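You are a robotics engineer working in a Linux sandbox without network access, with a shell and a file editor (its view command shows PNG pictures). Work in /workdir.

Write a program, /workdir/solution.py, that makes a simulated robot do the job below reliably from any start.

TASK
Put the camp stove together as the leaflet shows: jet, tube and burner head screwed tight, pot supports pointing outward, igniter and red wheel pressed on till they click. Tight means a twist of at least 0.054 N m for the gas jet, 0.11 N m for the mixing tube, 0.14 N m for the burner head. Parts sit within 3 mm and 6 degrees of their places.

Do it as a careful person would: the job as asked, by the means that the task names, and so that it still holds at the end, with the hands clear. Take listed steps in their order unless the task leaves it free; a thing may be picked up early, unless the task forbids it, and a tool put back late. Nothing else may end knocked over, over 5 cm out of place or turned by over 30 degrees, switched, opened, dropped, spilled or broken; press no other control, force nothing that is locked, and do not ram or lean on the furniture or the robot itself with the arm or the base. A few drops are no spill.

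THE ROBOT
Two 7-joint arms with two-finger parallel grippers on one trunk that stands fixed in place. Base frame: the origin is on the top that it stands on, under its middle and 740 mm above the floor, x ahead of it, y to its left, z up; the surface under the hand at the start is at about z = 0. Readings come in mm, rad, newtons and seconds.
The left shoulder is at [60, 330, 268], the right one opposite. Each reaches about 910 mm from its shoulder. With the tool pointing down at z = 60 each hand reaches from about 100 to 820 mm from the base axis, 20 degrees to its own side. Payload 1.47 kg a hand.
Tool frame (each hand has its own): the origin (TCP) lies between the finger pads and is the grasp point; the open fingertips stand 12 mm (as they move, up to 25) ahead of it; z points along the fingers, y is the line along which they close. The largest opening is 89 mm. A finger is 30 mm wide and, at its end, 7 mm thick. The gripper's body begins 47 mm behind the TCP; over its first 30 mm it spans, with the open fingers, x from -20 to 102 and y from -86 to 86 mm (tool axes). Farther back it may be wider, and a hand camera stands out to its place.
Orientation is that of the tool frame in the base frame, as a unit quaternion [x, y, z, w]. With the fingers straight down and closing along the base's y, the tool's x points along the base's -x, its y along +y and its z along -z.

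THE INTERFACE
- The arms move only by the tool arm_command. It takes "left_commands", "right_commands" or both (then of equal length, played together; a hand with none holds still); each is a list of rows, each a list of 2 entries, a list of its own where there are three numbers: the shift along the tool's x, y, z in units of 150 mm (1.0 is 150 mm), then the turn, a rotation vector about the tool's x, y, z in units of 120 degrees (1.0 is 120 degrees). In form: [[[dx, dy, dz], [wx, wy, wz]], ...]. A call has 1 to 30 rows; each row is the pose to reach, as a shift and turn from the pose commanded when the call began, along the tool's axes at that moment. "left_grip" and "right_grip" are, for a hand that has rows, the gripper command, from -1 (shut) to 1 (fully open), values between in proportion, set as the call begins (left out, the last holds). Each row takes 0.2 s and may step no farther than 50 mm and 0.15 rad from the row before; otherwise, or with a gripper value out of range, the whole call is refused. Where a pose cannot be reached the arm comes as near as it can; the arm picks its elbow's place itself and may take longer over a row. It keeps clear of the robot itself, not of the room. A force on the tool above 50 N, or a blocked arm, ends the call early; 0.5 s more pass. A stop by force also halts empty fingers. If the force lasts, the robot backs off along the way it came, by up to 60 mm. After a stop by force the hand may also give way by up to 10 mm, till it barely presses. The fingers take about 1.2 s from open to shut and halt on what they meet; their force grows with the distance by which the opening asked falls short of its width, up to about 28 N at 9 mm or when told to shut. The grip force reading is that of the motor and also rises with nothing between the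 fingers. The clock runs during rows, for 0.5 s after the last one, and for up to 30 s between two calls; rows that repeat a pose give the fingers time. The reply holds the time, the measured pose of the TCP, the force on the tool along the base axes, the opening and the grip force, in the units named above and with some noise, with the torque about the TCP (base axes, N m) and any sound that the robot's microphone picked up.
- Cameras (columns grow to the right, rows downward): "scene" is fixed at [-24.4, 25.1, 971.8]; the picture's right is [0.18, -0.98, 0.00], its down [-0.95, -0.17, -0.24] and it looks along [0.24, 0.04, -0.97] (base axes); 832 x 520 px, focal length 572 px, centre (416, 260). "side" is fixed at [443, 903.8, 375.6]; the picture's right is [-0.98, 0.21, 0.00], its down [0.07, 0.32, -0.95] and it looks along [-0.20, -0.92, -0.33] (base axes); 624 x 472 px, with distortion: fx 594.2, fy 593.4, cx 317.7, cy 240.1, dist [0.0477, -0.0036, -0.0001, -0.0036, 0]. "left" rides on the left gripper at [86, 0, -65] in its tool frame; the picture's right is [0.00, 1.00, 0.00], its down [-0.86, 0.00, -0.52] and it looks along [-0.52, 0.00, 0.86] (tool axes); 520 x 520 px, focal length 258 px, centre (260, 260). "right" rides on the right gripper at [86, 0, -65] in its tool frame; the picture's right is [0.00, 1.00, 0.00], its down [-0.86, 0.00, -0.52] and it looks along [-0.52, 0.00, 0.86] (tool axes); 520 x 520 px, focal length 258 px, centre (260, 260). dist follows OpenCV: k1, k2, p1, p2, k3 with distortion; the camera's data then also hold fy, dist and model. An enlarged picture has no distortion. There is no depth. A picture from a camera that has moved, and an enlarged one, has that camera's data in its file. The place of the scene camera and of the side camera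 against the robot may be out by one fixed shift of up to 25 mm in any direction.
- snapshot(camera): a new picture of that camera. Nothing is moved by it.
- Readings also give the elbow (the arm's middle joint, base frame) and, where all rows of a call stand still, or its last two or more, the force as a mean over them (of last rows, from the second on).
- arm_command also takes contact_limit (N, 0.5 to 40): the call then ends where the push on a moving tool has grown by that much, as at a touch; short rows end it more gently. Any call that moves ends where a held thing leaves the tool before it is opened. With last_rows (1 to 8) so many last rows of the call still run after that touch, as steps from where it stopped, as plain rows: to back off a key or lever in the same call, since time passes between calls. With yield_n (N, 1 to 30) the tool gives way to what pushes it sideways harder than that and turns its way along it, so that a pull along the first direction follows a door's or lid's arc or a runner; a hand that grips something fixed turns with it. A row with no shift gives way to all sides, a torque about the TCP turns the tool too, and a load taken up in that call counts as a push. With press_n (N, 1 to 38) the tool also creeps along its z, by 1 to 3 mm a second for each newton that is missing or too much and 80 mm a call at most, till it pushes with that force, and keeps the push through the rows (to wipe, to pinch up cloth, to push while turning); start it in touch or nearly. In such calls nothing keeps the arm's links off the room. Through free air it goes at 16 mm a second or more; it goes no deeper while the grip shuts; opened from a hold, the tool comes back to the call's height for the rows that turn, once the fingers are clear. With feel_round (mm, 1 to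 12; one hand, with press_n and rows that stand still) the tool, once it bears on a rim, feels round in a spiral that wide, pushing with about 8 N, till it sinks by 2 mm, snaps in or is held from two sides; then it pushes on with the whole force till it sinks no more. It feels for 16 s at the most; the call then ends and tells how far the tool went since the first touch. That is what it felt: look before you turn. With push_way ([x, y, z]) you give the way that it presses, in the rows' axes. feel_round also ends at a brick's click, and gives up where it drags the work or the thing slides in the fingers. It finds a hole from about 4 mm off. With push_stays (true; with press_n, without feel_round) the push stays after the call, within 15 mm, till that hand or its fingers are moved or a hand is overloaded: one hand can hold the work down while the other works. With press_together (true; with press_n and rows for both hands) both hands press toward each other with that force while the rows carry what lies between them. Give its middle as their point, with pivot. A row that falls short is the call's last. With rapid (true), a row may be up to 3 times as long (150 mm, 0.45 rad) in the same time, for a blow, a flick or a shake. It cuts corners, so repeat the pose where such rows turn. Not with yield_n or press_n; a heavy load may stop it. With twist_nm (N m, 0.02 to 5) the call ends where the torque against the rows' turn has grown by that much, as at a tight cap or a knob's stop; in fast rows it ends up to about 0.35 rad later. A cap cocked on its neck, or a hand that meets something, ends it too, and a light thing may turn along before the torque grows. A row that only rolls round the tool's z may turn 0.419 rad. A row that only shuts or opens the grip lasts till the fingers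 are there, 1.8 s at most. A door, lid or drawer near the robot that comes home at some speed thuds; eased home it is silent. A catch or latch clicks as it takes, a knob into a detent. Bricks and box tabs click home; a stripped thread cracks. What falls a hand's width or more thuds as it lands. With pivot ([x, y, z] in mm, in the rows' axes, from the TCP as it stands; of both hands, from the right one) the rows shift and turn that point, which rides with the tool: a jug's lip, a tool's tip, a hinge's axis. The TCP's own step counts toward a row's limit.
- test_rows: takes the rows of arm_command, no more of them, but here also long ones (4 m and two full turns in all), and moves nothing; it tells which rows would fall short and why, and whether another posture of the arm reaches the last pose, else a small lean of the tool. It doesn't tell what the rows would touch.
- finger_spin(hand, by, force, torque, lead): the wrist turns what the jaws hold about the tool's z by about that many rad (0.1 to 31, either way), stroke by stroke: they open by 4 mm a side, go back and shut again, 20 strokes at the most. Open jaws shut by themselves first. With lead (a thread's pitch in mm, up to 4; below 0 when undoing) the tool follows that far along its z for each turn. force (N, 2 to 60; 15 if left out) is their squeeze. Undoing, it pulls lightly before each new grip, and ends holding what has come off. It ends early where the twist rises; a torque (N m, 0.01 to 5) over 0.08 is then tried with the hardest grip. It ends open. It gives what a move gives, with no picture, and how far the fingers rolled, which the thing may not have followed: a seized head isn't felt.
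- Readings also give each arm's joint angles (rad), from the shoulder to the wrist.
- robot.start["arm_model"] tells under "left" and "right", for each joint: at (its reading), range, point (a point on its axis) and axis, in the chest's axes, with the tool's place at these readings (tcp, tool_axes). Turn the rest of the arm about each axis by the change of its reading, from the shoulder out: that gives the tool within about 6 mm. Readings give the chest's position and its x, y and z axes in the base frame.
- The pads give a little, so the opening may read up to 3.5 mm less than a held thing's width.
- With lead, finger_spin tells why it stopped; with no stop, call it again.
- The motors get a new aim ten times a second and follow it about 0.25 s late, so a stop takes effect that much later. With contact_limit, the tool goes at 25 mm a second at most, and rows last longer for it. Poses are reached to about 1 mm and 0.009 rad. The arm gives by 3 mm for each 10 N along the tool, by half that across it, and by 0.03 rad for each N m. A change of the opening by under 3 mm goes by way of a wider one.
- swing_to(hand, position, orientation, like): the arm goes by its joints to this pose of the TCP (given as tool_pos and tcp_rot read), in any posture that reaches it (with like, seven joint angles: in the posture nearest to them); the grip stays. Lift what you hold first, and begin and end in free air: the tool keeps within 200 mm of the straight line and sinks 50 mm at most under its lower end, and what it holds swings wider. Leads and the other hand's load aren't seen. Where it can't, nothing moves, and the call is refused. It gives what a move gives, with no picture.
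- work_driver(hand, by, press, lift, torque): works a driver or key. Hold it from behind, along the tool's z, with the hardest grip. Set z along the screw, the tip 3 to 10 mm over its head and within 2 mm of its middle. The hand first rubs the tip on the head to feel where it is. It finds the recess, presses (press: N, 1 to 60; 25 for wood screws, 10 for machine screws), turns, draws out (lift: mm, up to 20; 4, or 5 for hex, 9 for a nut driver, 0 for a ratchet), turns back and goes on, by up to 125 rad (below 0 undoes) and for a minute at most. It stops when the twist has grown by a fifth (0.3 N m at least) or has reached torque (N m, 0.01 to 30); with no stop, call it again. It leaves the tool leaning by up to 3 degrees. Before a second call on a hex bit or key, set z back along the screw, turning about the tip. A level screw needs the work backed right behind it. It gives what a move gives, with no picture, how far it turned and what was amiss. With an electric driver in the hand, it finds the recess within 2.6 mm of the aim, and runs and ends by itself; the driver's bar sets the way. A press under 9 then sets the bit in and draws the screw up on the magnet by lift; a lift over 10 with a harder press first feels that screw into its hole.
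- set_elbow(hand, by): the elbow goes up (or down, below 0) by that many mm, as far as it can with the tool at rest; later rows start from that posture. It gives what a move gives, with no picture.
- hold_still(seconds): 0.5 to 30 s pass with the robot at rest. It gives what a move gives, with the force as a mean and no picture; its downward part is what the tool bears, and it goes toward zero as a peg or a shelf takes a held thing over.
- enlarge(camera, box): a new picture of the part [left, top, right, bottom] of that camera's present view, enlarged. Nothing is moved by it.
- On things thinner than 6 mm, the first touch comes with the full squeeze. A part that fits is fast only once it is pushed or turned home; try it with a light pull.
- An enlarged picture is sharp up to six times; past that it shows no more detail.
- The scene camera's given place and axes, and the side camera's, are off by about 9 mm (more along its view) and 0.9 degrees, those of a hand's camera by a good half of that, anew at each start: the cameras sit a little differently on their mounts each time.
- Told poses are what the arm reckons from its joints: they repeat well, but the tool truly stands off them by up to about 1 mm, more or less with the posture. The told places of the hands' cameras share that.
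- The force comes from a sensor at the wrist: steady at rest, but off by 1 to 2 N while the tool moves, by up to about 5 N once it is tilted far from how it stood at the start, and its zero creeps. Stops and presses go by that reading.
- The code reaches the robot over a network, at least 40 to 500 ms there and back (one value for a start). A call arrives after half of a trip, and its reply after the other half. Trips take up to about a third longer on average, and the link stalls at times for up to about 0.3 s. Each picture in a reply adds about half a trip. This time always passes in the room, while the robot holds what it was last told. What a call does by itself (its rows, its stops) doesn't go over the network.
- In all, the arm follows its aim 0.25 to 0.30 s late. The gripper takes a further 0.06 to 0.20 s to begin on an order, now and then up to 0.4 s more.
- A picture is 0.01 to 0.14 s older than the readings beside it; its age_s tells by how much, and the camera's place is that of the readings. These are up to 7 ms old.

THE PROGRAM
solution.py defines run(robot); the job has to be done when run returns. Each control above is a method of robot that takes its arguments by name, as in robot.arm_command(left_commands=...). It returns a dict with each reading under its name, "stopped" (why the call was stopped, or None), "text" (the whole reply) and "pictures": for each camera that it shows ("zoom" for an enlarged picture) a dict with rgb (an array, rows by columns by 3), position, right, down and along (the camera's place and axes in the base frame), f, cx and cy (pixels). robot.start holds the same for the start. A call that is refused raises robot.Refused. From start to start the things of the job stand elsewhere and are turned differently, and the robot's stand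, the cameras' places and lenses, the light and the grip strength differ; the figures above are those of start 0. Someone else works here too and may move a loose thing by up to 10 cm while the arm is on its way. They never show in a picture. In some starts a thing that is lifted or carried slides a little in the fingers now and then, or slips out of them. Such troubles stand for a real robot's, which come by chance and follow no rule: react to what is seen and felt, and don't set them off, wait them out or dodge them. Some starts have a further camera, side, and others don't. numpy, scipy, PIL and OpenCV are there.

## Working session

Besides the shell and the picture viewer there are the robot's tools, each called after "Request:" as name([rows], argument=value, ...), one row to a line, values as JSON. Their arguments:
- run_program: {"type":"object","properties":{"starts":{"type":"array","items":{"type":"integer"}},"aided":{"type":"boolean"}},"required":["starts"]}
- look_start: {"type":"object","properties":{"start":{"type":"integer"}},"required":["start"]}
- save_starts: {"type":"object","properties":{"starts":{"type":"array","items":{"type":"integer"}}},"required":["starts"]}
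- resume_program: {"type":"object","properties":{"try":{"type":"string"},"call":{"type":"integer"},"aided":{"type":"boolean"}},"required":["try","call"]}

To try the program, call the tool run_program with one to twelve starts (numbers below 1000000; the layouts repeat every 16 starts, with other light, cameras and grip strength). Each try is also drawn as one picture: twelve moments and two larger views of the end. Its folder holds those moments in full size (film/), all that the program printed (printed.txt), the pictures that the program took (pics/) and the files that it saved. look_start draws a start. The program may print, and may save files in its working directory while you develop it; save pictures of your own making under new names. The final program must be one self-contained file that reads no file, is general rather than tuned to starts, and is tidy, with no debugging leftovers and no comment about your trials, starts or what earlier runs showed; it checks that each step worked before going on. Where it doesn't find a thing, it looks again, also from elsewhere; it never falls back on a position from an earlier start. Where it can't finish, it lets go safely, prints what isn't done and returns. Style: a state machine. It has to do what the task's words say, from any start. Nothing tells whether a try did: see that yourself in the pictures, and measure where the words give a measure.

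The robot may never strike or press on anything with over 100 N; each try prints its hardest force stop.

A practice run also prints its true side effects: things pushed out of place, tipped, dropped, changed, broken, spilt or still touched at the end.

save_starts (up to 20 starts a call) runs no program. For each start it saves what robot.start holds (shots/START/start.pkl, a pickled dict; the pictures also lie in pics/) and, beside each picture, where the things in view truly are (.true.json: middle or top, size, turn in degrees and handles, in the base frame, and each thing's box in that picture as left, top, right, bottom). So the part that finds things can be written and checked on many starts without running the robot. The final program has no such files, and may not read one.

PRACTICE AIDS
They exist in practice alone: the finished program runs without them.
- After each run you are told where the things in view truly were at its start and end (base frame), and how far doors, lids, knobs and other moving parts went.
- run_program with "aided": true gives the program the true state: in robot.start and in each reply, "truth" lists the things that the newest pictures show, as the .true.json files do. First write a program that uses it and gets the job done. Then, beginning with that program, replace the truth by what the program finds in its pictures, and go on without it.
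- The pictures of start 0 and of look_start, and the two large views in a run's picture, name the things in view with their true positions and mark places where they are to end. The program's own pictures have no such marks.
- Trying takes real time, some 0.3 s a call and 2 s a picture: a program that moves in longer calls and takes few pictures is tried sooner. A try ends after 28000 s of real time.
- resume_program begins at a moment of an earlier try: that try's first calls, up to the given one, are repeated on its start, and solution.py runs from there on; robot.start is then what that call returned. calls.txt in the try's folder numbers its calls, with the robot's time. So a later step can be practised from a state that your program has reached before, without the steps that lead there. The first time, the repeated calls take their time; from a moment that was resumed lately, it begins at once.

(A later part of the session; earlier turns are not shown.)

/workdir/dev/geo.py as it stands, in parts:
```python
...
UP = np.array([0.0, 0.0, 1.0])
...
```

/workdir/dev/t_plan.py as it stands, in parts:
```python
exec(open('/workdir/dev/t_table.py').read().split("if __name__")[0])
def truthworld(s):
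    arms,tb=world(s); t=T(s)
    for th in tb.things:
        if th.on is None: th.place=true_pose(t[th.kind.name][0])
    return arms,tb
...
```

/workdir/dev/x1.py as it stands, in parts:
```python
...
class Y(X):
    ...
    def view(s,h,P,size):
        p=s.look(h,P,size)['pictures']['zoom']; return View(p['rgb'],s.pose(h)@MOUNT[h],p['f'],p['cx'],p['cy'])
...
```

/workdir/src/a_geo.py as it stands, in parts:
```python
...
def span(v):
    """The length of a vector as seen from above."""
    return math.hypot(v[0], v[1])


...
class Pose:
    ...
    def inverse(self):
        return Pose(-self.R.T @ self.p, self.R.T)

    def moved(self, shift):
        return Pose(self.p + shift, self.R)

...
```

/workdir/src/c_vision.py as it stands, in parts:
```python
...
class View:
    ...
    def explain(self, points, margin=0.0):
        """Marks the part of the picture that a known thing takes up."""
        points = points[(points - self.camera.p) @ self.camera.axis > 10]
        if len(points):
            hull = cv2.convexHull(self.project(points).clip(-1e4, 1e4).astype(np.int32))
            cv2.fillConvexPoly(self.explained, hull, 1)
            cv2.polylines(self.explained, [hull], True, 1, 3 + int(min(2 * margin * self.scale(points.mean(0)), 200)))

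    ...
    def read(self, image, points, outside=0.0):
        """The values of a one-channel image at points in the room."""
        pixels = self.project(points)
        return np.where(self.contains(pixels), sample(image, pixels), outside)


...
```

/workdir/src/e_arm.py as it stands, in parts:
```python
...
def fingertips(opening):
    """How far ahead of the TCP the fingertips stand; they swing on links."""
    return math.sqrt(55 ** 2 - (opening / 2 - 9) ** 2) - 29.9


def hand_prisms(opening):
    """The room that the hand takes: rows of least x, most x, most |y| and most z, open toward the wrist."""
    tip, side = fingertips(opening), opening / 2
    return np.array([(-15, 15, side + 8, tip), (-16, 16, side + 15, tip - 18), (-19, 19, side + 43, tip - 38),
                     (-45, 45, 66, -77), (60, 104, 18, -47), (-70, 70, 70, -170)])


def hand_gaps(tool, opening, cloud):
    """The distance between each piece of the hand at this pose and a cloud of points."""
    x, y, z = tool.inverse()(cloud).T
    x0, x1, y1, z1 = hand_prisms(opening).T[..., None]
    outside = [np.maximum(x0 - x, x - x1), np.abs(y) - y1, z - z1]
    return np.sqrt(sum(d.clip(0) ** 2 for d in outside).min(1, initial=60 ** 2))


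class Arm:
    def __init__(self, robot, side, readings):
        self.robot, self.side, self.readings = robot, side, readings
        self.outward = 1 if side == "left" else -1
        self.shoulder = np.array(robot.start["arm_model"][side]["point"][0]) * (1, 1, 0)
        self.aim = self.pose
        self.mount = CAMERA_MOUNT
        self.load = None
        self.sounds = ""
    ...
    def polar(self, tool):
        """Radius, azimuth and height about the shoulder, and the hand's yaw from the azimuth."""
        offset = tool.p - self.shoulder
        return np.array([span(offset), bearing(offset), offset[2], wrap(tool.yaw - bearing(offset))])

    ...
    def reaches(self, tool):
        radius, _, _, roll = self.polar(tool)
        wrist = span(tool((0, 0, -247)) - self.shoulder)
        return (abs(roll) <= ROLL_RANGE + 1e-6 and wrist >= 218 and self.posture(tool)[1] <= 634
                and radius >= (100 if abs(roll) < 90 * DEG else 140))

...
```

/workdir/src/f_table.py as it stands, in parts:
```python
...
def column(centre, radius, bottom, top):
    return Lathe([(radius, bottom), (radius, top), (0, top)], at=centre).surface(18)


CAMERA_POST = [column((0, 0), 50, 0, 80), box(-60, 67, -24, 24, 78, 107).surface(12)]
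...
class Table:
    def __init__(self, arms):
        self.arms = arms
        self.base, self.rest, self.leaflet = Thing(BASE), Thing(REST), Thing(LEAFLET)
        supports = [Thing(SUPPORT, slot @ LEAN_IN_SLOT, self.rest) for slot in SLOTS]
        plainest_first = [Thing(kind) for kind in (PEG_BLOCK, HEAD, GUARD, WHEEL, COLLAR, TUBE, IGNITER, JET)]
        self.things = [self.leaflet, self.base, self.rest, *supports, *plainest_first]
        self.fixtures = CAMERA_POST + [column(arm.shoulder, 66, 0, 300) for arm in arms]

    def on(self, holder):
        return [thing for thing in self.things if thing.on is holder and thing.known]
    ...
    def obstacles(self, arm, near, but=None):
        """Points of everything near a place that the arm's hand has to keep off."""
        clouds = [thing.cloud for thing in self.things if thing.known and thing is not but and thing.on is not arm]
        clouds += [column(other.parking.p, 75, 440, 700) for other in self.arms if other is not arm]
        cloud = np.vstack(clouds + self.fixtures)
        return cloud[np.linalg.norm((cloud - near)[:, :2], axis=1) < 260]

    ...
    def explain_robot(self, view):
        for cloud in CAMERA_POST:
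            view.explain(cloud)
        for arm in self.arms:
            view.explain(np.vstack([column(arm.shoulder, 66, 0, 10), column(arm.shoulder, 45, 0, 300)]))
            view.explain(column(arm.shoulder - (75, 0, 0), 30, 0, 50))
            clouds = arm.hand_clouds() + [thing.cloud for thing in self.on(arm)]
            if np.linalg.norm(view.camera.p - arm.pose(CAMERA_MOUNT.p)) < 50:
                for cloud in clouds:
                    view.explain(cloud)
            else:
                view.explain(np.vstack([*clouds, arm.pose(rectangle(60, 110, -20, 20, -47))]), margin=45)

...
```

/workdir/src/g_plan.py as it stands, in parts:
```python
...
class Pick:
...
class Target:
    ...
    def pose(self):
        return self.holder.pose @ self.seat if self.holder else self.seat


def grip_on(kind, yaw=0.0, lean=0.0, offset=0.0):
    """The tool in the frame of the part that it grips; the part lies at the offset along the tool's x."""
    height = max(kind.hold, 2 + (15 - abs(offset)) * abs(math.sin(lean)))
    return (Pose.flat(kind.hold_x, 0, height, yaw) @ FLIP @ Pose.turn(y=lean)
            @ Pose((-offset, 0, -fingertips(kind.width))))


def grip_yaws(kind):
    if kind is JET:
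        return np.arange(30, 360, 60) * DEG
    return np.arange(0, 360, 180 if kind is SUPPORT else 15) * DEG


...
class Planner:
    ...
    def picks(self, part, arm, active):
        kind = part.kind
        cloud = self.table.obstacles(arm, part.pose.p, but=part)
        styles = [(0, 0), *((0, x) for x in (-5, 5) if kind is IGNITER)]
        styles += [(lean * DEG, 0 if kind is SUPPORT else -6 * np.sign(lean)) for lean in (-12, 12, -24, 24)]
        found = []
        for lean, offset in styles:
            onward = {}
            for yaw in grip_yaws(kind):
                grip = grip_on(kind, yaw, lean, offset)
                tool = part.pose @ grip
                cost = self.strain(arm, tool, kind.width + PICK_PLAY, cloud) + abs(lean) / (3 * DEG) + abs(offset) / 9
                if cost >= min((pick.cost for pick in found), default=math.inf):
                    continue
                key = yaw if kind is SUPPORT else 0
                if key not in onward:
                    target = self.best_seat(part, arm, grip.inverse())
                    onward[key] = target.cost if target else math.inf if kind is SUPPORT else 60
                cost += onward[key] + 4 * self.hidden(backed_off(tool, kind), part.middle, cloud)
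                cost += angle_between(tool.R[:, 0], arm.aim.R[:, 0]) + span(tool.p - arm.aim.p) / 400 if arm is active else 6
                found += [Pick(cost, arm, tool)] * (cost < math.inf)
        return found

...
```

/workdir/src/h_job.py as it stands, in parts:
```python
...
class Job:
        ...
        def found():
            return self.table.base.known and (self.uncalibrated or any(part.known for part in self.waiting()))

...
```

```bash
cd /workdir; python - <<'E'
p='src/g_plan.py'; s=open(p).read()
s=s.replace("                found += [Pick(cost, arm, tool)] * (cost < math.inf)\n","                if cost < math.inf:\n                    found.append(Pick(cost, arm, tool))\n")
open(p,'w').write(s)
E
export OMP_NUM_THREADS=1 OPENBLAS_NUM_THREADS=1; time python dev/t_plan.py
```

```text
 0 | jet l/24 81 RELAY |tube l/12 70 RELAY |llar l 63 RELAY |uard l 65 RELAY |head l 14 |iter r/24 33 |port r 9 |port r 8 |port r 13 |port r 12 |heel l/12 75 RELAY 2.9s
 1 | jet l 70 RELAY |tube l 63 RELAY |llar NONE |uard l 63 RELAY |head l 16 |iter l 20 |port r 13 |port r 7 |port r 11 |port r/22 19 |heel r/24 76 RELAY 1.7s
 2 | jet l 68 g7 RELAY |tube l 63 RELAY |llar l 65 RELAY |uard l 63 RELAY |head r/12 60 |iter r 33 |port r 8 |port r 8 |port r 16 |port r/10 28 |heel r 63 RELAY 1.7s
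 3 | jet l/24 79 RELAY |tube l/12 71 RELAY |llar l 63 RELAY |uard l/24 77 RELAY |head l/12 25 |iter l 22 |port r/10 19 |port r/10 15 |port r/10 16 |port l/10 28 |heel r/24 82 RELAY 1.4s
 4 | jet l/24 79 RELAY |tube l/24 77 RELAY |llar l 63 RELAY |uard l 64 RELAY |head l 15 |iter l 20 |port r 13 |port r 9 |port r 16 |port l/10 23 |heel l 66 RELAY 2.3s
 5 | jet l 72 g8 RELAY |tube l 65 RELAY |llar l 63 RELAY |uard l/12 71 RELAY |head l 15 |iter l/24 27 |port l 10 |port l 10 |port l 12 |port r 17 |heel r 64 RELAY 1.9s
 6 | jet r/12 77 RELAY |tube r 63 RELAY |llar r 64 RELAY |uard r/24 76 RELAY |head r 14 |iter r 19 |port r 9 |port r 8 |port r 9 |port r 7 |heel r 64 RELAY 1.8s
 7 | jet l/12 74 RELAY |tube l/12 69 RELAY |llar l 65 RELAY |uard l/12 69 RELAY |head l 20 |iter r 25 |port r 9 |port r 7 |port r 9 |port r 12 |heel r 65 RELAY 2.1s
 8 | jet l 66 RELAY |tube l/24 77 RELAY |llar l 63 RELAY |uard l 64 RELAY |head l 14 |iter l 19 |port r 13 |port r 10 |port r/10 16 |port r/22 20 |heel r 63 RELAY 1.9s
 9 | jet l/12 72 RELAY |tube l 64 RELAY |llar l 63 RELAY |uard l/12 71 RELAY |head l 16 |iter r 34 |port r 10 |port r 9 |port r/10 16 |port l/10 19 |heel l 63 RELAY 2.2s
10 | jet l 63 RELAY |tube l/24 77 RELAY |llar l 63 RELAY |uard l 65 RELAY |head l/12 26 |iter l 20 |port l 8 |port l 12 |port l 12 |port l 16 |heel r 69 RELAY 2.3s
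11 | jet l/24 82 RELAY |tube l/24 76 RELAY |llar l 63 RELAY |uard l 63 RELAY |head l/12 25 |iter l 19 |port r 13 |port r 7 |port r 10 |port r 10 |heel r 63 RELAY 2.1s
12 | jet l 65 RELAY |tube l 64 RELAY |llar l/24 79 RELAY |uard l/12 71 RELAY |head l 14 |iter l 23 |port r 13 |port r 8 |port r 10 |port r 10 |heel r 65 RELAY 2.3s
13 | jet r 68 RELAY |tube r 63 RELAY |llar r/24 77 RELAY |uard r/24 77 RELAY |head r 14 |iter r 22 |port r 9 |port r 8 |port r 10 |port r 8 |heel r 68 RELAY 1.4s
14 | jet l 65 RELAY |tube l 66 RELAY |llar l 63 RELAY |uard l/12 72 RELAY |head l 14 |iter l 23 |port r 17 |port r/22 24 |port l/10 29 |port l/10 29 |heel r/24 82 RELAY 1.7s
15 | jet l 68 RELAY |tube l 63 RELAY |llar l 64 RELAY |uard l/12 71 RELAY |head l 14 |iter l 20 |port r 13 |port r 8 |port r 10 |port r/22 19 |heel r 65 RELAY 2.0s
real	0m32.187s
user	0m30.958s
sys	0m1.183s
```

```bash
cd /workdir; python - <<'E'
p='src/e_arm.py'; s=open(p).read()
a=s.index('def hand_prisms'); b=s.index('class Arm')
s=s[:a]+'''def hand_prisms(opening):
    """The room that the hand takes: rows of least and most x, least and most |y| and most z, open toward the wrist."""
    tip, side = fingertips(opening), opening / 2
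    return np.array([(-15, 15, side, side + 8, tip), (-16, 16, side, side + 15, tip - 18),
                     (-19, 19, side, side + 43, tip - 38), (-20, 20, 0, 45, -47), (-45, 45, 0, 66, -77),
                     (60, 104, 0, 18, -47), (-70, 70, 0, 70, -170)])


def hand_gaps(tool, opening, cloud):
    """The distance between each piece of the hand at this pose and a cloud of points."""
    x, y, z = tool.inverse()(cloud).T
    x0, x1, y0, y1, z1 = hand_prisms(opening).T[..., None]
    outside = [np.maximum(x0 - x, x - x1), np.maximum(y0 - np.abs(y), np.abs(y) - y1), z - z1]
    return np.sqrt(sum(d.clip(0) ** 2 for d in outside).min(1, initial=60 ** 2))


'''+s[b:]
open(p,'w').write(s)
p='src/f_table.py'; s=open(p).read()
s=s.replace("self.fixtures = CAMERA_POST + [column(arm.shoulder, 66, 0, 300) for arm in arms]","""self.fixtures = CAMERA_POST + [
            np.vstack([column(arm.shoulder, 64, 0, 12), column(arm.shoulder, 45, 0, 300)]) for arm in arms
        ] + [column(arm.shoulder - (75, 0, 0), 25, 0, 50) for arm in arms]""")
s=s.replace('''        for cloud in CAMERA_POST:
            view.explain(cloud)
        for arm in self.arms:
            view.explain(np.vstack([column(arm.shoulder, 66, 0, 10), column(arm.shoulder, 45, 0, 300)]))
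            view.explain(column(arm.shoulder - (75, 0, 0), 30, 0, 50))
''','''        for cloud in self.fixtures:
            view.explain(cloud)
        for arm in self.arms:
''')
open(p,'w').write(s)
E
export OMP_NUM_THREADS=1 OPENBLAS_NUM_THREADS=1; time python dev/t_plan.py
```

```text
 0 | jet l/24 34 |tube l/12 19 |llar l 14 |uard l 10 |head l 15 |iter r/24 30 |port r 10 |port r 9 |port r 14 |port r 12 |heel l/12 23 4.0s
 1 | jet l 23 |tube l 12 |llar NONE |uard l 7 |head l 17 |iter l 17 |port r 14 |port r 8 |port r 12 |port r/22 20 |heel r/24 23 2.2s
 2 | jet l 23 g7 |tube l 13 |llar l 16 |uard l 9 |head r/12 60 |iter r 29 |port r 9 |port r 8 |port r 17 |port r/10 28 |heel l 18 2.5s
 3 | jet l/24 31 |tube l/12 20 |llar l 13 |uard l/24 20 |head l/12 25 |iter l 19 |port r/10 20 |port r/10 16 |port r/10 17 |port l/10 28 |heel r/24 32 2.0s
 4 | jet l/24 31 |tube l/24 26 |llar l 13 |uard l 9 |head l 16 |iter l 17 |port r 14 |port r 9 |port r 17 |port l 20 |heel l 15 3.8s
 5 | jet l 25 g8 |tube l 14 |llar l 13 |uard l/12 14 |head l 16 |iter l/24 23 |port l 11 |port l 10 |port l 13 |port r 17 |heel r 18 2.5s
 6 | jet r/12 29 |tube r 13 |llar r 13 |uard r/24 19 |head r 15 |iter r 16 |port r 10 |port r 9 |port r 10 |port r 8 |heel r 14 2.4s
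 7 | jet l/12 27 |tube l/12 18 |llar l 15 |uard l/12 13 |head l 20 |iter r 22 |port r 10 |port r 8 |port r 10 |port r 13 |heel r 15 2.7s
 8 | jet l 19 |tube l/24 28 |llar l 14 |uard l 8 |head l 15 |iter l 16 |port r 14 |port r 11 |port r/10 16 |port r/22 20 |heel r 13 2.4s
 9 | jet l/12 25 |tube l 13 |llar l 13 |uard l/12 15 |head l 16 |iter r 31 |port r 10 |port r 9 |port r/10 17 |port l/10 20 |heel l 12 2.6s
10 | jet l 17 |tube l/24 25 |llar l 14 |uard l 9 |head l/12 26 |iter l 17 |port l 9 |port l 13 |port l 12 |port l 17 |heel r 18 3.5s
11 | jet l/24 34 |tube l/24 24 |llar l 14 |uard l 7 |head l/12 26 |iter l 16 |port r 14 |port r 8 |port r 11 |port r 11 |heel r 14 2.5s
12 | jet l 18 |tube l 13 |llar l/24 30 |uard l/12 15 |head l 14 |iter l 20 |port r 14 |port r 9 |port r 10 |port r 11 |heel r 14 2.8s
13 | jet r 22 |tube r 12 |llar r/24 28 |uard r/24 21 |head r 15 |iter r 19 |port r 9 |port r 9 |port r 11 |port r 9 |heel r 18 1.9s
14 | jet l 18 |tube l 13 |llar l 13 |uard l/12 17 |head l 15 |iter l 20 |port r 18 |port r/22 25 |port l/10 29 |port l/10 29 |heel r/24 82 RELAY 2.0s
15 | jet l 22 |tube l 12 |llar l 13 |uard l/12 15 |head l 15 |iter l 17 |port r 14 |port r 8 |port r 11 |port r/22 20 |heel r 15 2.5s
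real	0m42.893s
user	0m39.575s
sys	0m3.253s
```

```bash
cd /workdir; sed -i 's/for lean in (-12, 12, -24, 24)\]/for lean in (-10, 10, -17, 17, -24, 24, -31)]/' src/g_plan.py; cat > dev/t_plan2.py <<'E'
exec(open('/workdir/dev/t_plan.py').read().split("\nif __name__")[0])
for s in range(16):
    arms,tb=truthworld(s); o=''
    for th in tb.things:
        r=[span(th.pose.p-a.shoulder) for a in arms]
        if min(r)<165: o+=f' {th.kind.name} {th.pose.p[:2].round()} L{r[0]:.0f} R{r[1]:.0f} |'
    if o: print(s,o)
for s,kind in ((1,COLLAR),(2,HEAD)):
    arms,tb=truthworld(s); pl=Planner(tb); part=[x for x in tb.things if x.kind is kind][0]
    for a in arms:
        cloud=tb.obstacles(a,part.pose.p,part)
        for lean in (0,-17,-24,-31):
            for yaw in grip_yaws(kind):
                tool=part.pose@grip_on(kind,yaw,lean*DEG,6*(lean!=0)); roll=a.polar(tool)[3]/DEG
                if abs(roll)<25 and (a.side=='left')==(lean!=0): print(s,a.side,lean,'%.0f'%roll,a.reaches(tool),a.reaches(tool.moved(UP*150)),'r %.0f'%a.polar(tool)[0],hand_gaps(tool,kind.width+14,cloud).round())
E
export OMP_NUM_THREADS=1 OPENBLAS_NUM_THREADS=1; python dev/t_plan2.py
```

```text
0  gas jet [187. 388.] L140 R729 |
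1  valve wheel [  91. -179.] L510 R154 | air collar [164. 346.] L105 R684 |
2  burner head [148. 251.] L118 R588 |
3  wind guard [ 21. 175.] L160 R507 | valve wheel [ 177. -277.] L618 R128 |
4  mixing tube [121. 202.] L142 R535 | gas jet [ 46. 203.] L128 R533 |
6  wind guard [  99. -183.] L514 R152 |
8  pot support [ 141. -190.] L526 R162 | mixing tube [125. 234.] L116 R568 |
10  mixing tube [213. 301.] L156 R649 |
11  mixing tube [195. 406.] L155 R748 | gas jet [182. 277.] L133 R619 |
12  air collar [171. 294.] L117 R634 |
13  wind guard [ 183. -331.] L672 R123 | air collar [  79. -211.] L541 R121 |
14  valve wheel [ 175. -340.] L680 R115 |
1 left -17 -23 False False r 106 [15. 25. 40. 48. 33. 60. 36.]
1 left -17 -9 False False r 107 [23. 33. 48. 55. 40. 60. 43.]
1 left -17 6 False False r 107 [24. 33. 49. 56. 41. 60. 44.]
1 left -17 21 False False r 106 [15. 26. 41. 50. 35. 60. 38.]
1 left -24 -23 False False r 109 [17. 29. 45. 57. 46. 60. 60.]
1 left -24 -8 False False r 109 [24. 36. 53. 60. 54. 60. 60.]
1 left -24 6 False False r 110 [25. 37. 54. 60. 55. 60. 60.]
1 left -24 20 False False r 109 [17. 30. 47. 59. 48. 60. 60.]
1 left -31 -22 True True r 112 [19. 33. 51. 60. 60. 60. 60.]
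1 left -31 -8 True True r 112 [26. 40. 58. 60. 60. 60. 60.]
1 left -31 6 True True r 112 [27. 41. 59. 60. 60. 60. 60.]
1 left -31 20 True True r 112 [19. 34. 53. 60. 60. 60. 60.]
1 right 0 -21 True True r 684 [ 6. 13.  4. 14.  0. 60.  0.]
1 right 0 -6 True True r 684 [ 7. 13.  0. 13.  0. 60.  0.]
1 right 0 9 True True r 684 [ 6. 13.  0. 14.  0. 60.  0.]
1 right 0 24 True True r 684 [ 6. 13.  0. 15.  0. 54.  0.]
2 left -17 -16 False False r 119 [32. 38. 33. 54. 50. 22. 54.]
2 left -17 -1 False False r 120 [32. 32. 21. 57. 54. 25. 58.]
2 left -17 14 False False r 119 [27. 28. 24. 59. 51. 45. 55.]
2 left -24 -16 True True r 122 [34. 36. 28. 48. 59.  7. 60.]
2 left -24 -1 True True r 123 [31. 29. 17. 53. 60. 15. 60.]
2 left -24 13 True True r 122 [27. 26. 24. 53. 59. 40. 60.]
2 left -31 -15 True True r 125 [36. 33. 23. 42. 50.  0. 60.]
2 left -31 -1 True True r 125 [30. 27. 13. 45. 51. 11. 60.]
2 left -31 13 True True r 125 [27. 23. 23. 47. 49. 37. 60.]
2 right 0 -19 True True r 588 [19. 26.  2. 27.  4. 16.  0.]
2 right 0 -4 True True r 588 [17. 25.  8. 24.  0. 36.  0.]
2 right 0 11 True True r 588 [21. 29. 21. 31.  3. 22.  0.]
```

```bash
cd /workdir && wc -l src/*.py && cat src/a_geo.py src/b_things.py
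```

```text
  213 src/a_geo.py
  106 src/b_things.py
  172 src/c_vision.py
   79 src/d_find.py
  194 src/e_arm.py
  138 src/f_table.py
  184 src/g_plan.py
  491 src/h_job.py
 1577 total
"""Puts the camp stove together: looks for the parts, fits them in the leaflet's order and checks each one.

Lengths are in mm, angles in rad, forces in N and torques in N m.
"""
import math
from dataclasses import dataclass, field
from enum import Enum, auto
from functools import cached_property

import cv2
import numpy as np
from scipy.optimize import least_squares
from scipy.spatial.transform import Rotation

# ---------------------------------------------------------------- geometry

UP = np.array([0.0, 0.0, 1.0])
DEG = math.pi / 180


def unit(v):
    v = np.asarray(v, float)
    return v / np.maximum(np.linalg.norm(v, axis=-1, keepdims=True), 1e-12)


def wrap(angle):
    return (angle + math.pi) % math.tau - math.pi


def heading(angle):
    return np.array([math.cos(angle), math.sin(angle), 0.0])


def bearing(v):
    return math.atan2(v[1], v[0])


def span(v):
    """The length of a vector as seen from above."""
    return math.hypot(v[0], v[1])


def angle_between(a, b):
    return math.acos(np.clip(a @ b, -1, 1))


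def ticks(a, b, gap):
    return np.linspace(a, b, max(2, math.ceil(np.linalg.norm(np.subtract(b, a)) / gap) + 1))


class Pose:
    def __init__(self, p=(0, 0, 0), R=None):
        self.p = np.array(p, float)
        self.R = np.eye(3) if R is None else np.array(R, float)

    @staticmethod
    def flat(x, y, z=0.0, yaw=0.0):
        return Pose((x, y, z), Rotation.from_rotvec(UP * yaw).as_matrix())

    @staticmethod
    def step(v):
        return Pose(v[:3], Rotation.from_rotvec(v[3:]).as_matrix())

    @staticmethod
    def turn(x=0.0, y=0.0, z=0.0):
        return Pose.step([0, 0, 0, x, y, z])

    def __matmul__(self, other):
        return Pose(self.R @ other.p + self.p, self.R @ other.R)

    def __call__(self, points):
        return np.asarray(points, float) @ self.R.T + self.p

    def inverse(self):
        return Pose(-self.R.T @ self.p, self.R.T)

    def moved(self, shift):
        return Pose(self.p + shift, self.R)

    def at_height(self, z):
        return self.moved(UP * (z - self.p[2]))

    def vector(self):
        return np.r_[self.p, Rotation.from_matrix(self.R).as_rotvec()]

    @property
    def yaw(self):
        return bearing(self.R[:, 0])

    @property
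    def axis(self):
        return self.R[:, 2]


class Lathe:
    """A solid of revolution, given by its (radius, height) profile."""

    def __init__(self, profile, at=(0, 0), smooth=()):
        self.profile = np.array(profile, float)
        self.at = np.array([at[0], at[1], 0.0])
        self.creases = [k for k, (r, _) in enumerate(profile) if r > 0 and k not in smooth]

    def surface(self, gap):
        rings = np.vstack([ticks(a, b, gap) for a, b in zip(self.profile, self.profile[1:])])
        return self.at + np.array([heading(a) * r + UP * z for r, z in rings
                                   for a in np.linspace(0, math.tau, 1 + int(math.tau * r / gap), endpoint=False)])

    def edges(self, eye, gap):
        eye = eye - self.at
        points, tangents = [], []
        for r, z in self.profile[self.creases]:
            a = np.linspace(0, math.tau, max(16, int(math.tau * r / gap)), endpoint=False)
            points.append(np.c_[r * np.cos(a), r * np.sin(a), np.full_like(a, z)])
            tangents.append(np.c_[-np.sin(a), np.cos(a), np.zeros_like(a)])
        for (r0, z0), (r1, z1) in zip(self.profile, self.profile[1:]):
            if abs(z1 - z0) < 0.3:
                continue
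            cos = (r0 + (r1 - r0) * (eye[2] - z0) / (z1 - z0)) / max(span(eye), 1e-6)
            if abs(cos) >= 1:
                continue
            n = max(1, int(math.hypot(r1 - r0, z1 - z0) / gap))
            t = (np.arange(n)[:, None] + 0.5) / n
            for side in (-1, 1):
                out = heading(bearing(eye) + side * math.acos(cos))
                along = out * (r1 - r0) + UP * (z1 - z0)
                points.append(out * r0 + UP * z0 + t * along)
                tangents.append(np.tile(unit(along), (n, 1)))
        return np.vstack(points) + self.at, np.vstack(tangents)

    def hides(self, points, eye):
        p, d = points - self.at, unit(eye - points)
        hidden = np.zeros(len(p), bool)
        with np.errstate(all="ignore"):
            for (r0, z0), (r1, z1) in zip(self.profile, self.profile[1:]):
                if abs(z1 - z0) < 1e-6:
                    t = (z0 - p[:, 2]) / d[:, 2]
                    r = np.hypot(p[:, 0] + t * d[:, 0], p[:, 1] + t * d[:, 1])
                    hidden |= (t > 0.3) & (r > min(r0, r1)) & (r < max(r0, r1))
                    continue
                slope = (r1 - r0) / (z1 - z0)
                r, grow = r0 + slope * (p[:, 2] - z0), slope * d[:, 2]
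                a = d[:, 0] ** 2 + d[:, 1] ** 2 - grow ** 2
                b = p[:, 0] * d[:, 0] + p[:, 1] * d[:, 1] - r * grow
                root = np.sqrt(b * b - a * (p[:, 0] ** 2 + p[:, 1] ** 2 - r * r))
                for t in ((-b - root) / a, (-b + root) / a):
                    z = p[:, 2] + t * d[:, 2]
                    hidden |= (t > 0.3) & (z > min(z0, z1)) & (z < max(z0, z1))
        return hidden


class Block:
    """A convex solid between two matching polygons; lines are the edges that show in a picture."""

    def __init__(self, bottom, top, pose=None, lines=None):
        pose = pose or Pose()
        self.low, self.high = low, high = pose(bottom), pose(top)
        nxt = np.roll(np.arange(len(low)), -1)
        self.lines = (np.concatenate([np.stack(pair, 1) for pair in ((low, low[nxt]), (high, high[nxt]), (low, high))])
                      if lines is None else pose(np.reshape(lines, (-1, 2, 3))))
        cap = np.cross(low[1] - low[0], low[2] - low[1])
        self.normals = unit(np.vstack([np.cross(low[nxt] - low, high - low), cap, cap]))
        anchors = np.vstack([low, low[0], high[0]])
        self.normals *= np.sign(np.sum(self.normals * (anchors - (low + high).mean(0) / 2), 1))[:, None]
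        self.offsets = np.sum(self.normals * anchors, 1)

    def surface(self, gap):
        rims = list(ticks(self.low, self.high, gap * math.sqrt(len(self.low))))
        for cap in (self.low, self.high):
            rims += list(ticks(cap, np.broadcast_to(cap.mean(0), cap.shape), gap * 3))
        return np.vstack([ticks(a, b, gap) for rim in rims for a, b in ring_of(list(rim))])

    def edges(self, eye, gap):
        points, tangents = [np.zeros((0, 3))], [np.zeros((0, 3))]
        for a, b in self.lines:
            n = max(1, int(np.linalg.norm(b - a) / gap))
            points.append(a + (np.arange(n)[:, None] + 0.5) / n * (b - a))
            tangents.append(np.tile(unit(b - a), (n, 1)))
        return np.vstack(points), np.vstack(tangents)

    def hides(self, points, eye):
        rate = unit(eye - points) @ self.normals.T
        rate[np.abs(rate) < 1e-9] = 1e-9
        t = (self.offsets - 0.02 - points @ self.normals.T) / rate
        enter = np.where(rate < 0, t, 0).max(1).clip(0)
        leave = np.where(rate > 0, t, np.inf).min(1)
        return leave > enter + 0.1


def rectangle(x0, x1, y0, y1, z):
    return [(x0, y0, z), (x1, y0, z), (x1, y1, z), (x0, y1, z)]


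def hexagon(r, z):
    return [heading(k * 60 * DEG) * r + UP * z for k in range(6)]


def ring_of(corners):
    return list(zip(corners, corners[1:] + corners[:1]))


def box(x0, x1, y0, y1, z0, z1, pose=None, lines=None):
    return Block(rectangle(x0, x1, y0, y1, z0), rectangle(x0, x1, y0, y1, z1), pose, lines)


def plate(polygon, thickness, lines=None):
    return Block([(x, -thickness / 2, z) for x, z in polygon], [(x, thickness / 2, z) for x, z in polygon], lines=lines)


def surface_of(solids, gap):
    points = np.vstack([solid.surface(gap) for solid in solids])
    return points[np.unique(np.round(points / (0.7 * gap)), axis=0, return_index=True)[1]]


# ---------------------------------------------------------------- what the things look like and where they go

@dataclass(eq=False)
class Kind:
    name: str
    solids: list
    colour: tuple = ()      # log red/green, log green/blue and log green, each less the table's
    slack: tuple = ()       # how far the colour may stray
    patch: tuple = ()       # inner radius, outer radius and height of the ring that shows the colour
    border: float = 0.0     # the radius from which the bare table shows
    length: float = 0.0     # half the length over which an oblong thing's patch is drawn out along its y
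    period: float = 0.0     # the turn after which it looks the same; 0 for a round thing
    width: float = 0.0      # where it is gripped: the width, and the fingertips' height over its bottom
    hold: float = 0.0
    hold_x: float = 0.0
    seats: tuple = ()       # where it ends, in the stove's frame
    entry: float = 0.0      # the height in that frame at which its bottom meets its counterpart
    twist: float = 0.0      # the twist to which it is screwed
    clicks: bool = False

    @cached_property
    def cloud(self):
        extent = np.ptp(surface_of(self.solids, 50), axis=0).max()
        return surface_of(self.solids, np.clip(extent / 30, 3, 14))

    @cached_property
    def height(self):
        return self.cloud[:, 2].max()

    @cached_property
    def middle(self):
        return (self.cloud.min(0) + self.cloud.max(0)) / 2

    @cached_property
    def size(self):
        return np.ptp(self.cloud, axis=0).max()

    def turns(self, gap):
        """Its differently looking turns about the upright."""
        return [Pose.turn(z=a) for a in np.arange(0, max(self.period, gap) - 1e-6, gap)]


def support_solids():
    teeth = [(36 - 2.65 * k, 92 - 1.4 * (k % 2)) for k in range(21)]
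    rim = [(-7, 0), (7, 0), (7, 66), (36, 82), *teeth, (-17, 82), (-7, 72.5)]
    lines = [((a[0], y, a[1]), (b[0], y, b[1])) for y in (-1.5, 1.5) for a, b in ring_of(rim)]
    lines += [((x, -1.5, z), (x, 1.5, z)) for x, z in rim]
    return [plate([(-7, 0), (7, 0), (7, 80), (-7, 80)], 3, lines),
            plate([(7, 66), (36, 82), (36, 90.6), (-17, 90.6), (-17, 82), (-7, 72.5)], 3, [])]


SOCKETS = tuple(Pose.turn(z=(45 + 90 * k) * DEG) @ Pose((55, 0, 12)) for k in range(4))
SLOTS = tuple(Pose((-9.5, 48 * (k - 1.5), 10)) for k in range(4))
LEAN_IN_SLOT = Pose.turn(y=1.9 * DEG)

BASE = Kind("stove base", [
    Lathe([(0, 2.5), (74.87, 2.5), (74.87, 8.8), (71.95, 12), (0, 12)]),
    Lathe([(20, 12), (20, 14), (10.95, 14), (10.95, 25), (9.95, 26), (3.5, 26), (3.5, 33.3), (2.95, 34), (0, 34)],
          smooth=(0, 5, 6)),
    Lathe([(8.95, 12), (8.95, 15), (4, 15), (4, 28), (3, 29), (0, 29)], at=(-46, 0)),
    Lathe([(4, 21), (4, 32), (3, 33), (0, 33)], at=(92, 0)),
    box(70.4, 105.4, -11.7, 11.7, 2.6, 21),
    *(box(-11.5, 11.5, -6.1, 6.1, 0, 20, socket) for socket in SOCKETS),
    *(box(-1, 1, -1, 1, 0, 1, socket, ring_of(rectangle(-9, 9, -3.5, 3.5, 20))) for socket in SOCKETS)],
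    (0.48, 0.22, -0.4), (0.32, 0.55, 0.8), (30, 70, 12), 80, period=math.tau)
REST = Kind("slotted rest", [box(-36.8, 36.8, -94.3, 94.3, 0, 9.8),
                             *(box(-12, 12, -6.8, 6.8, 0, 17.7, slot) for slot in SLOTS)],
            (0.18, 0.05, -0.8), (0.15, 0.2, 0.5), (0, 32, 10), 46, length=58, period=math.tau)
PEG_BLOCK = Kind("peg block", [box(-22.5, 22.5, -22.5, 22.5, 0, 9), Lathe([(3, 9), (3, 21), (0, 21)])],
                 (0.18, 0.05, -0.65), (0.15, 0.2, 0.5), (6, 20, 9), 32, period=90 * DEG)
BOARD = [(-210, -96.5, 0), (210, -96.5, 0), (210, 55, 265), (-210, 55, 265)]
LEAFLET = Kind("leaflet", [Block(*([(x, -96.5, 0), (x, 96.5, 0), (x, 55, 265)] for x in (-210, 210)),
                                 lines=ring_of(BOARD))],
               (-0.11, -0.22, 0.2), (0.08, 0.12, 0.45), period=math.tau)

JET = Kind("gas jet", [Block(hexagon(8, 0), hexagon(8, 12)), Block(hexagon(5, 12), hexagon(3, 16))],
           (0.13, 0.65, -0.4), (0.15, 0.5, 0.9), (0, 6.5, 10), 12, period=60 * DEG,
           width=13.9, hold=3, seats=(Pose((0, 0, 26)),), entry=34, twist=0.10)
TUBE = Kind("mixing tube", [Lathe([(0, 0), (14.5, 0), (14.5, 44), (13.5, 45), (10, 45), (10, 56), (9, 57), (6.85, 57),
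                                   (6.85, 1)], smooth=(8,))],
            (-0.09, -0.17, -0.3), (0.1, 0.15, 1.0), (0, 13, 50), 20,
            width=29, hold=20, seats=(Pose((0, 0, 14)),), entry=42, twist=0.19)
COLLAR = Kind("air collar", [Lathe([(15.25, 0), (19.5, 0), (19.5, 16), (18.9, 16.6), (16.2, 16.6), (15.25, 15.6),
                                    (15.25, 0)], smooth=(2, 6))],
              (-0.58, -0.69, -0.7), (0.45, 0.3, 1.0), (15, 19, 14), 25,
              width=39, hold=5, seats=(Pose((0, 0, 14)),), entry=71)
GUARD = Kind("wind guard", [Lathe([(10.5, 0), (14, 0), (27.9, 4.4), (28.9, 13.4), (27.3, 13.4), (26, 5.6), (10.5, 2.4),
                                   (10.5, 0)], smooth=(1, 7))],
             (-0.13, -0.23, -0.2), (0.1, 0.15, 1.0), (13, 27, 7), 33,
             width=57.5, hold=2.5, seats=(Pose((0, 0, 59)),), entry=71)
HEAD = Kind("burner head", [Lathe([(0, 0), (13.9, 0), (13.9, 14), (20, 14), (20, 26), (15, 28.6), (8, 30.4), (0, 31)],
                                  smooth=(5, 6))],
            (0.12, 0.4, -0.4), (0.12, 0.25, 0.8), (0, 18, 25), 27,
            width=40, hold=14.5, seats=(Pose((0, 0, 61)),), entry=71, twist=0.24)
IGNITER = Kind("igniter", [Lathe([(0, 0), (9, 0), (9, 36), (7, 39), (3, 39), (3, 60), (0.7, 60), (0.7, 67), (0, 67)],
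                                 smooth=(2, 6))],
               (-0.09, -0.18, -1.5), (0.2, 0.25, 0.8), (0, 8, 20), 16,
               width=18, hold=19, seats=(Pose((-46, 0, 15)),), entry=29, clicks=True)
SUPPORT = Kind("pot support", support_solids(), period=math.tau, width=3, hold=73, hold_x=5, seats=SOCKETS, entry=32)
WHEEL = Kind("valve wheel", [Lathe([(0, 0), (14.85, 0), (14.85, 15.1), (13.05, 17.5), (0, 17.5)])],
             (1.0, -0.09, -0.9), (0.5, 0.2, 0.8), (0, 13, 15), 20,
             width=29.7, hold=3, seats=(Pose((92, 0, 21)),), entry=33, clicks=True)

ORDER = (JET, TUBE, COLLAR, GUARD, HEAD, IGNITER, SUPPORT, SUPPORT, SUPPORT, SUPPORT, WHEEL)
```

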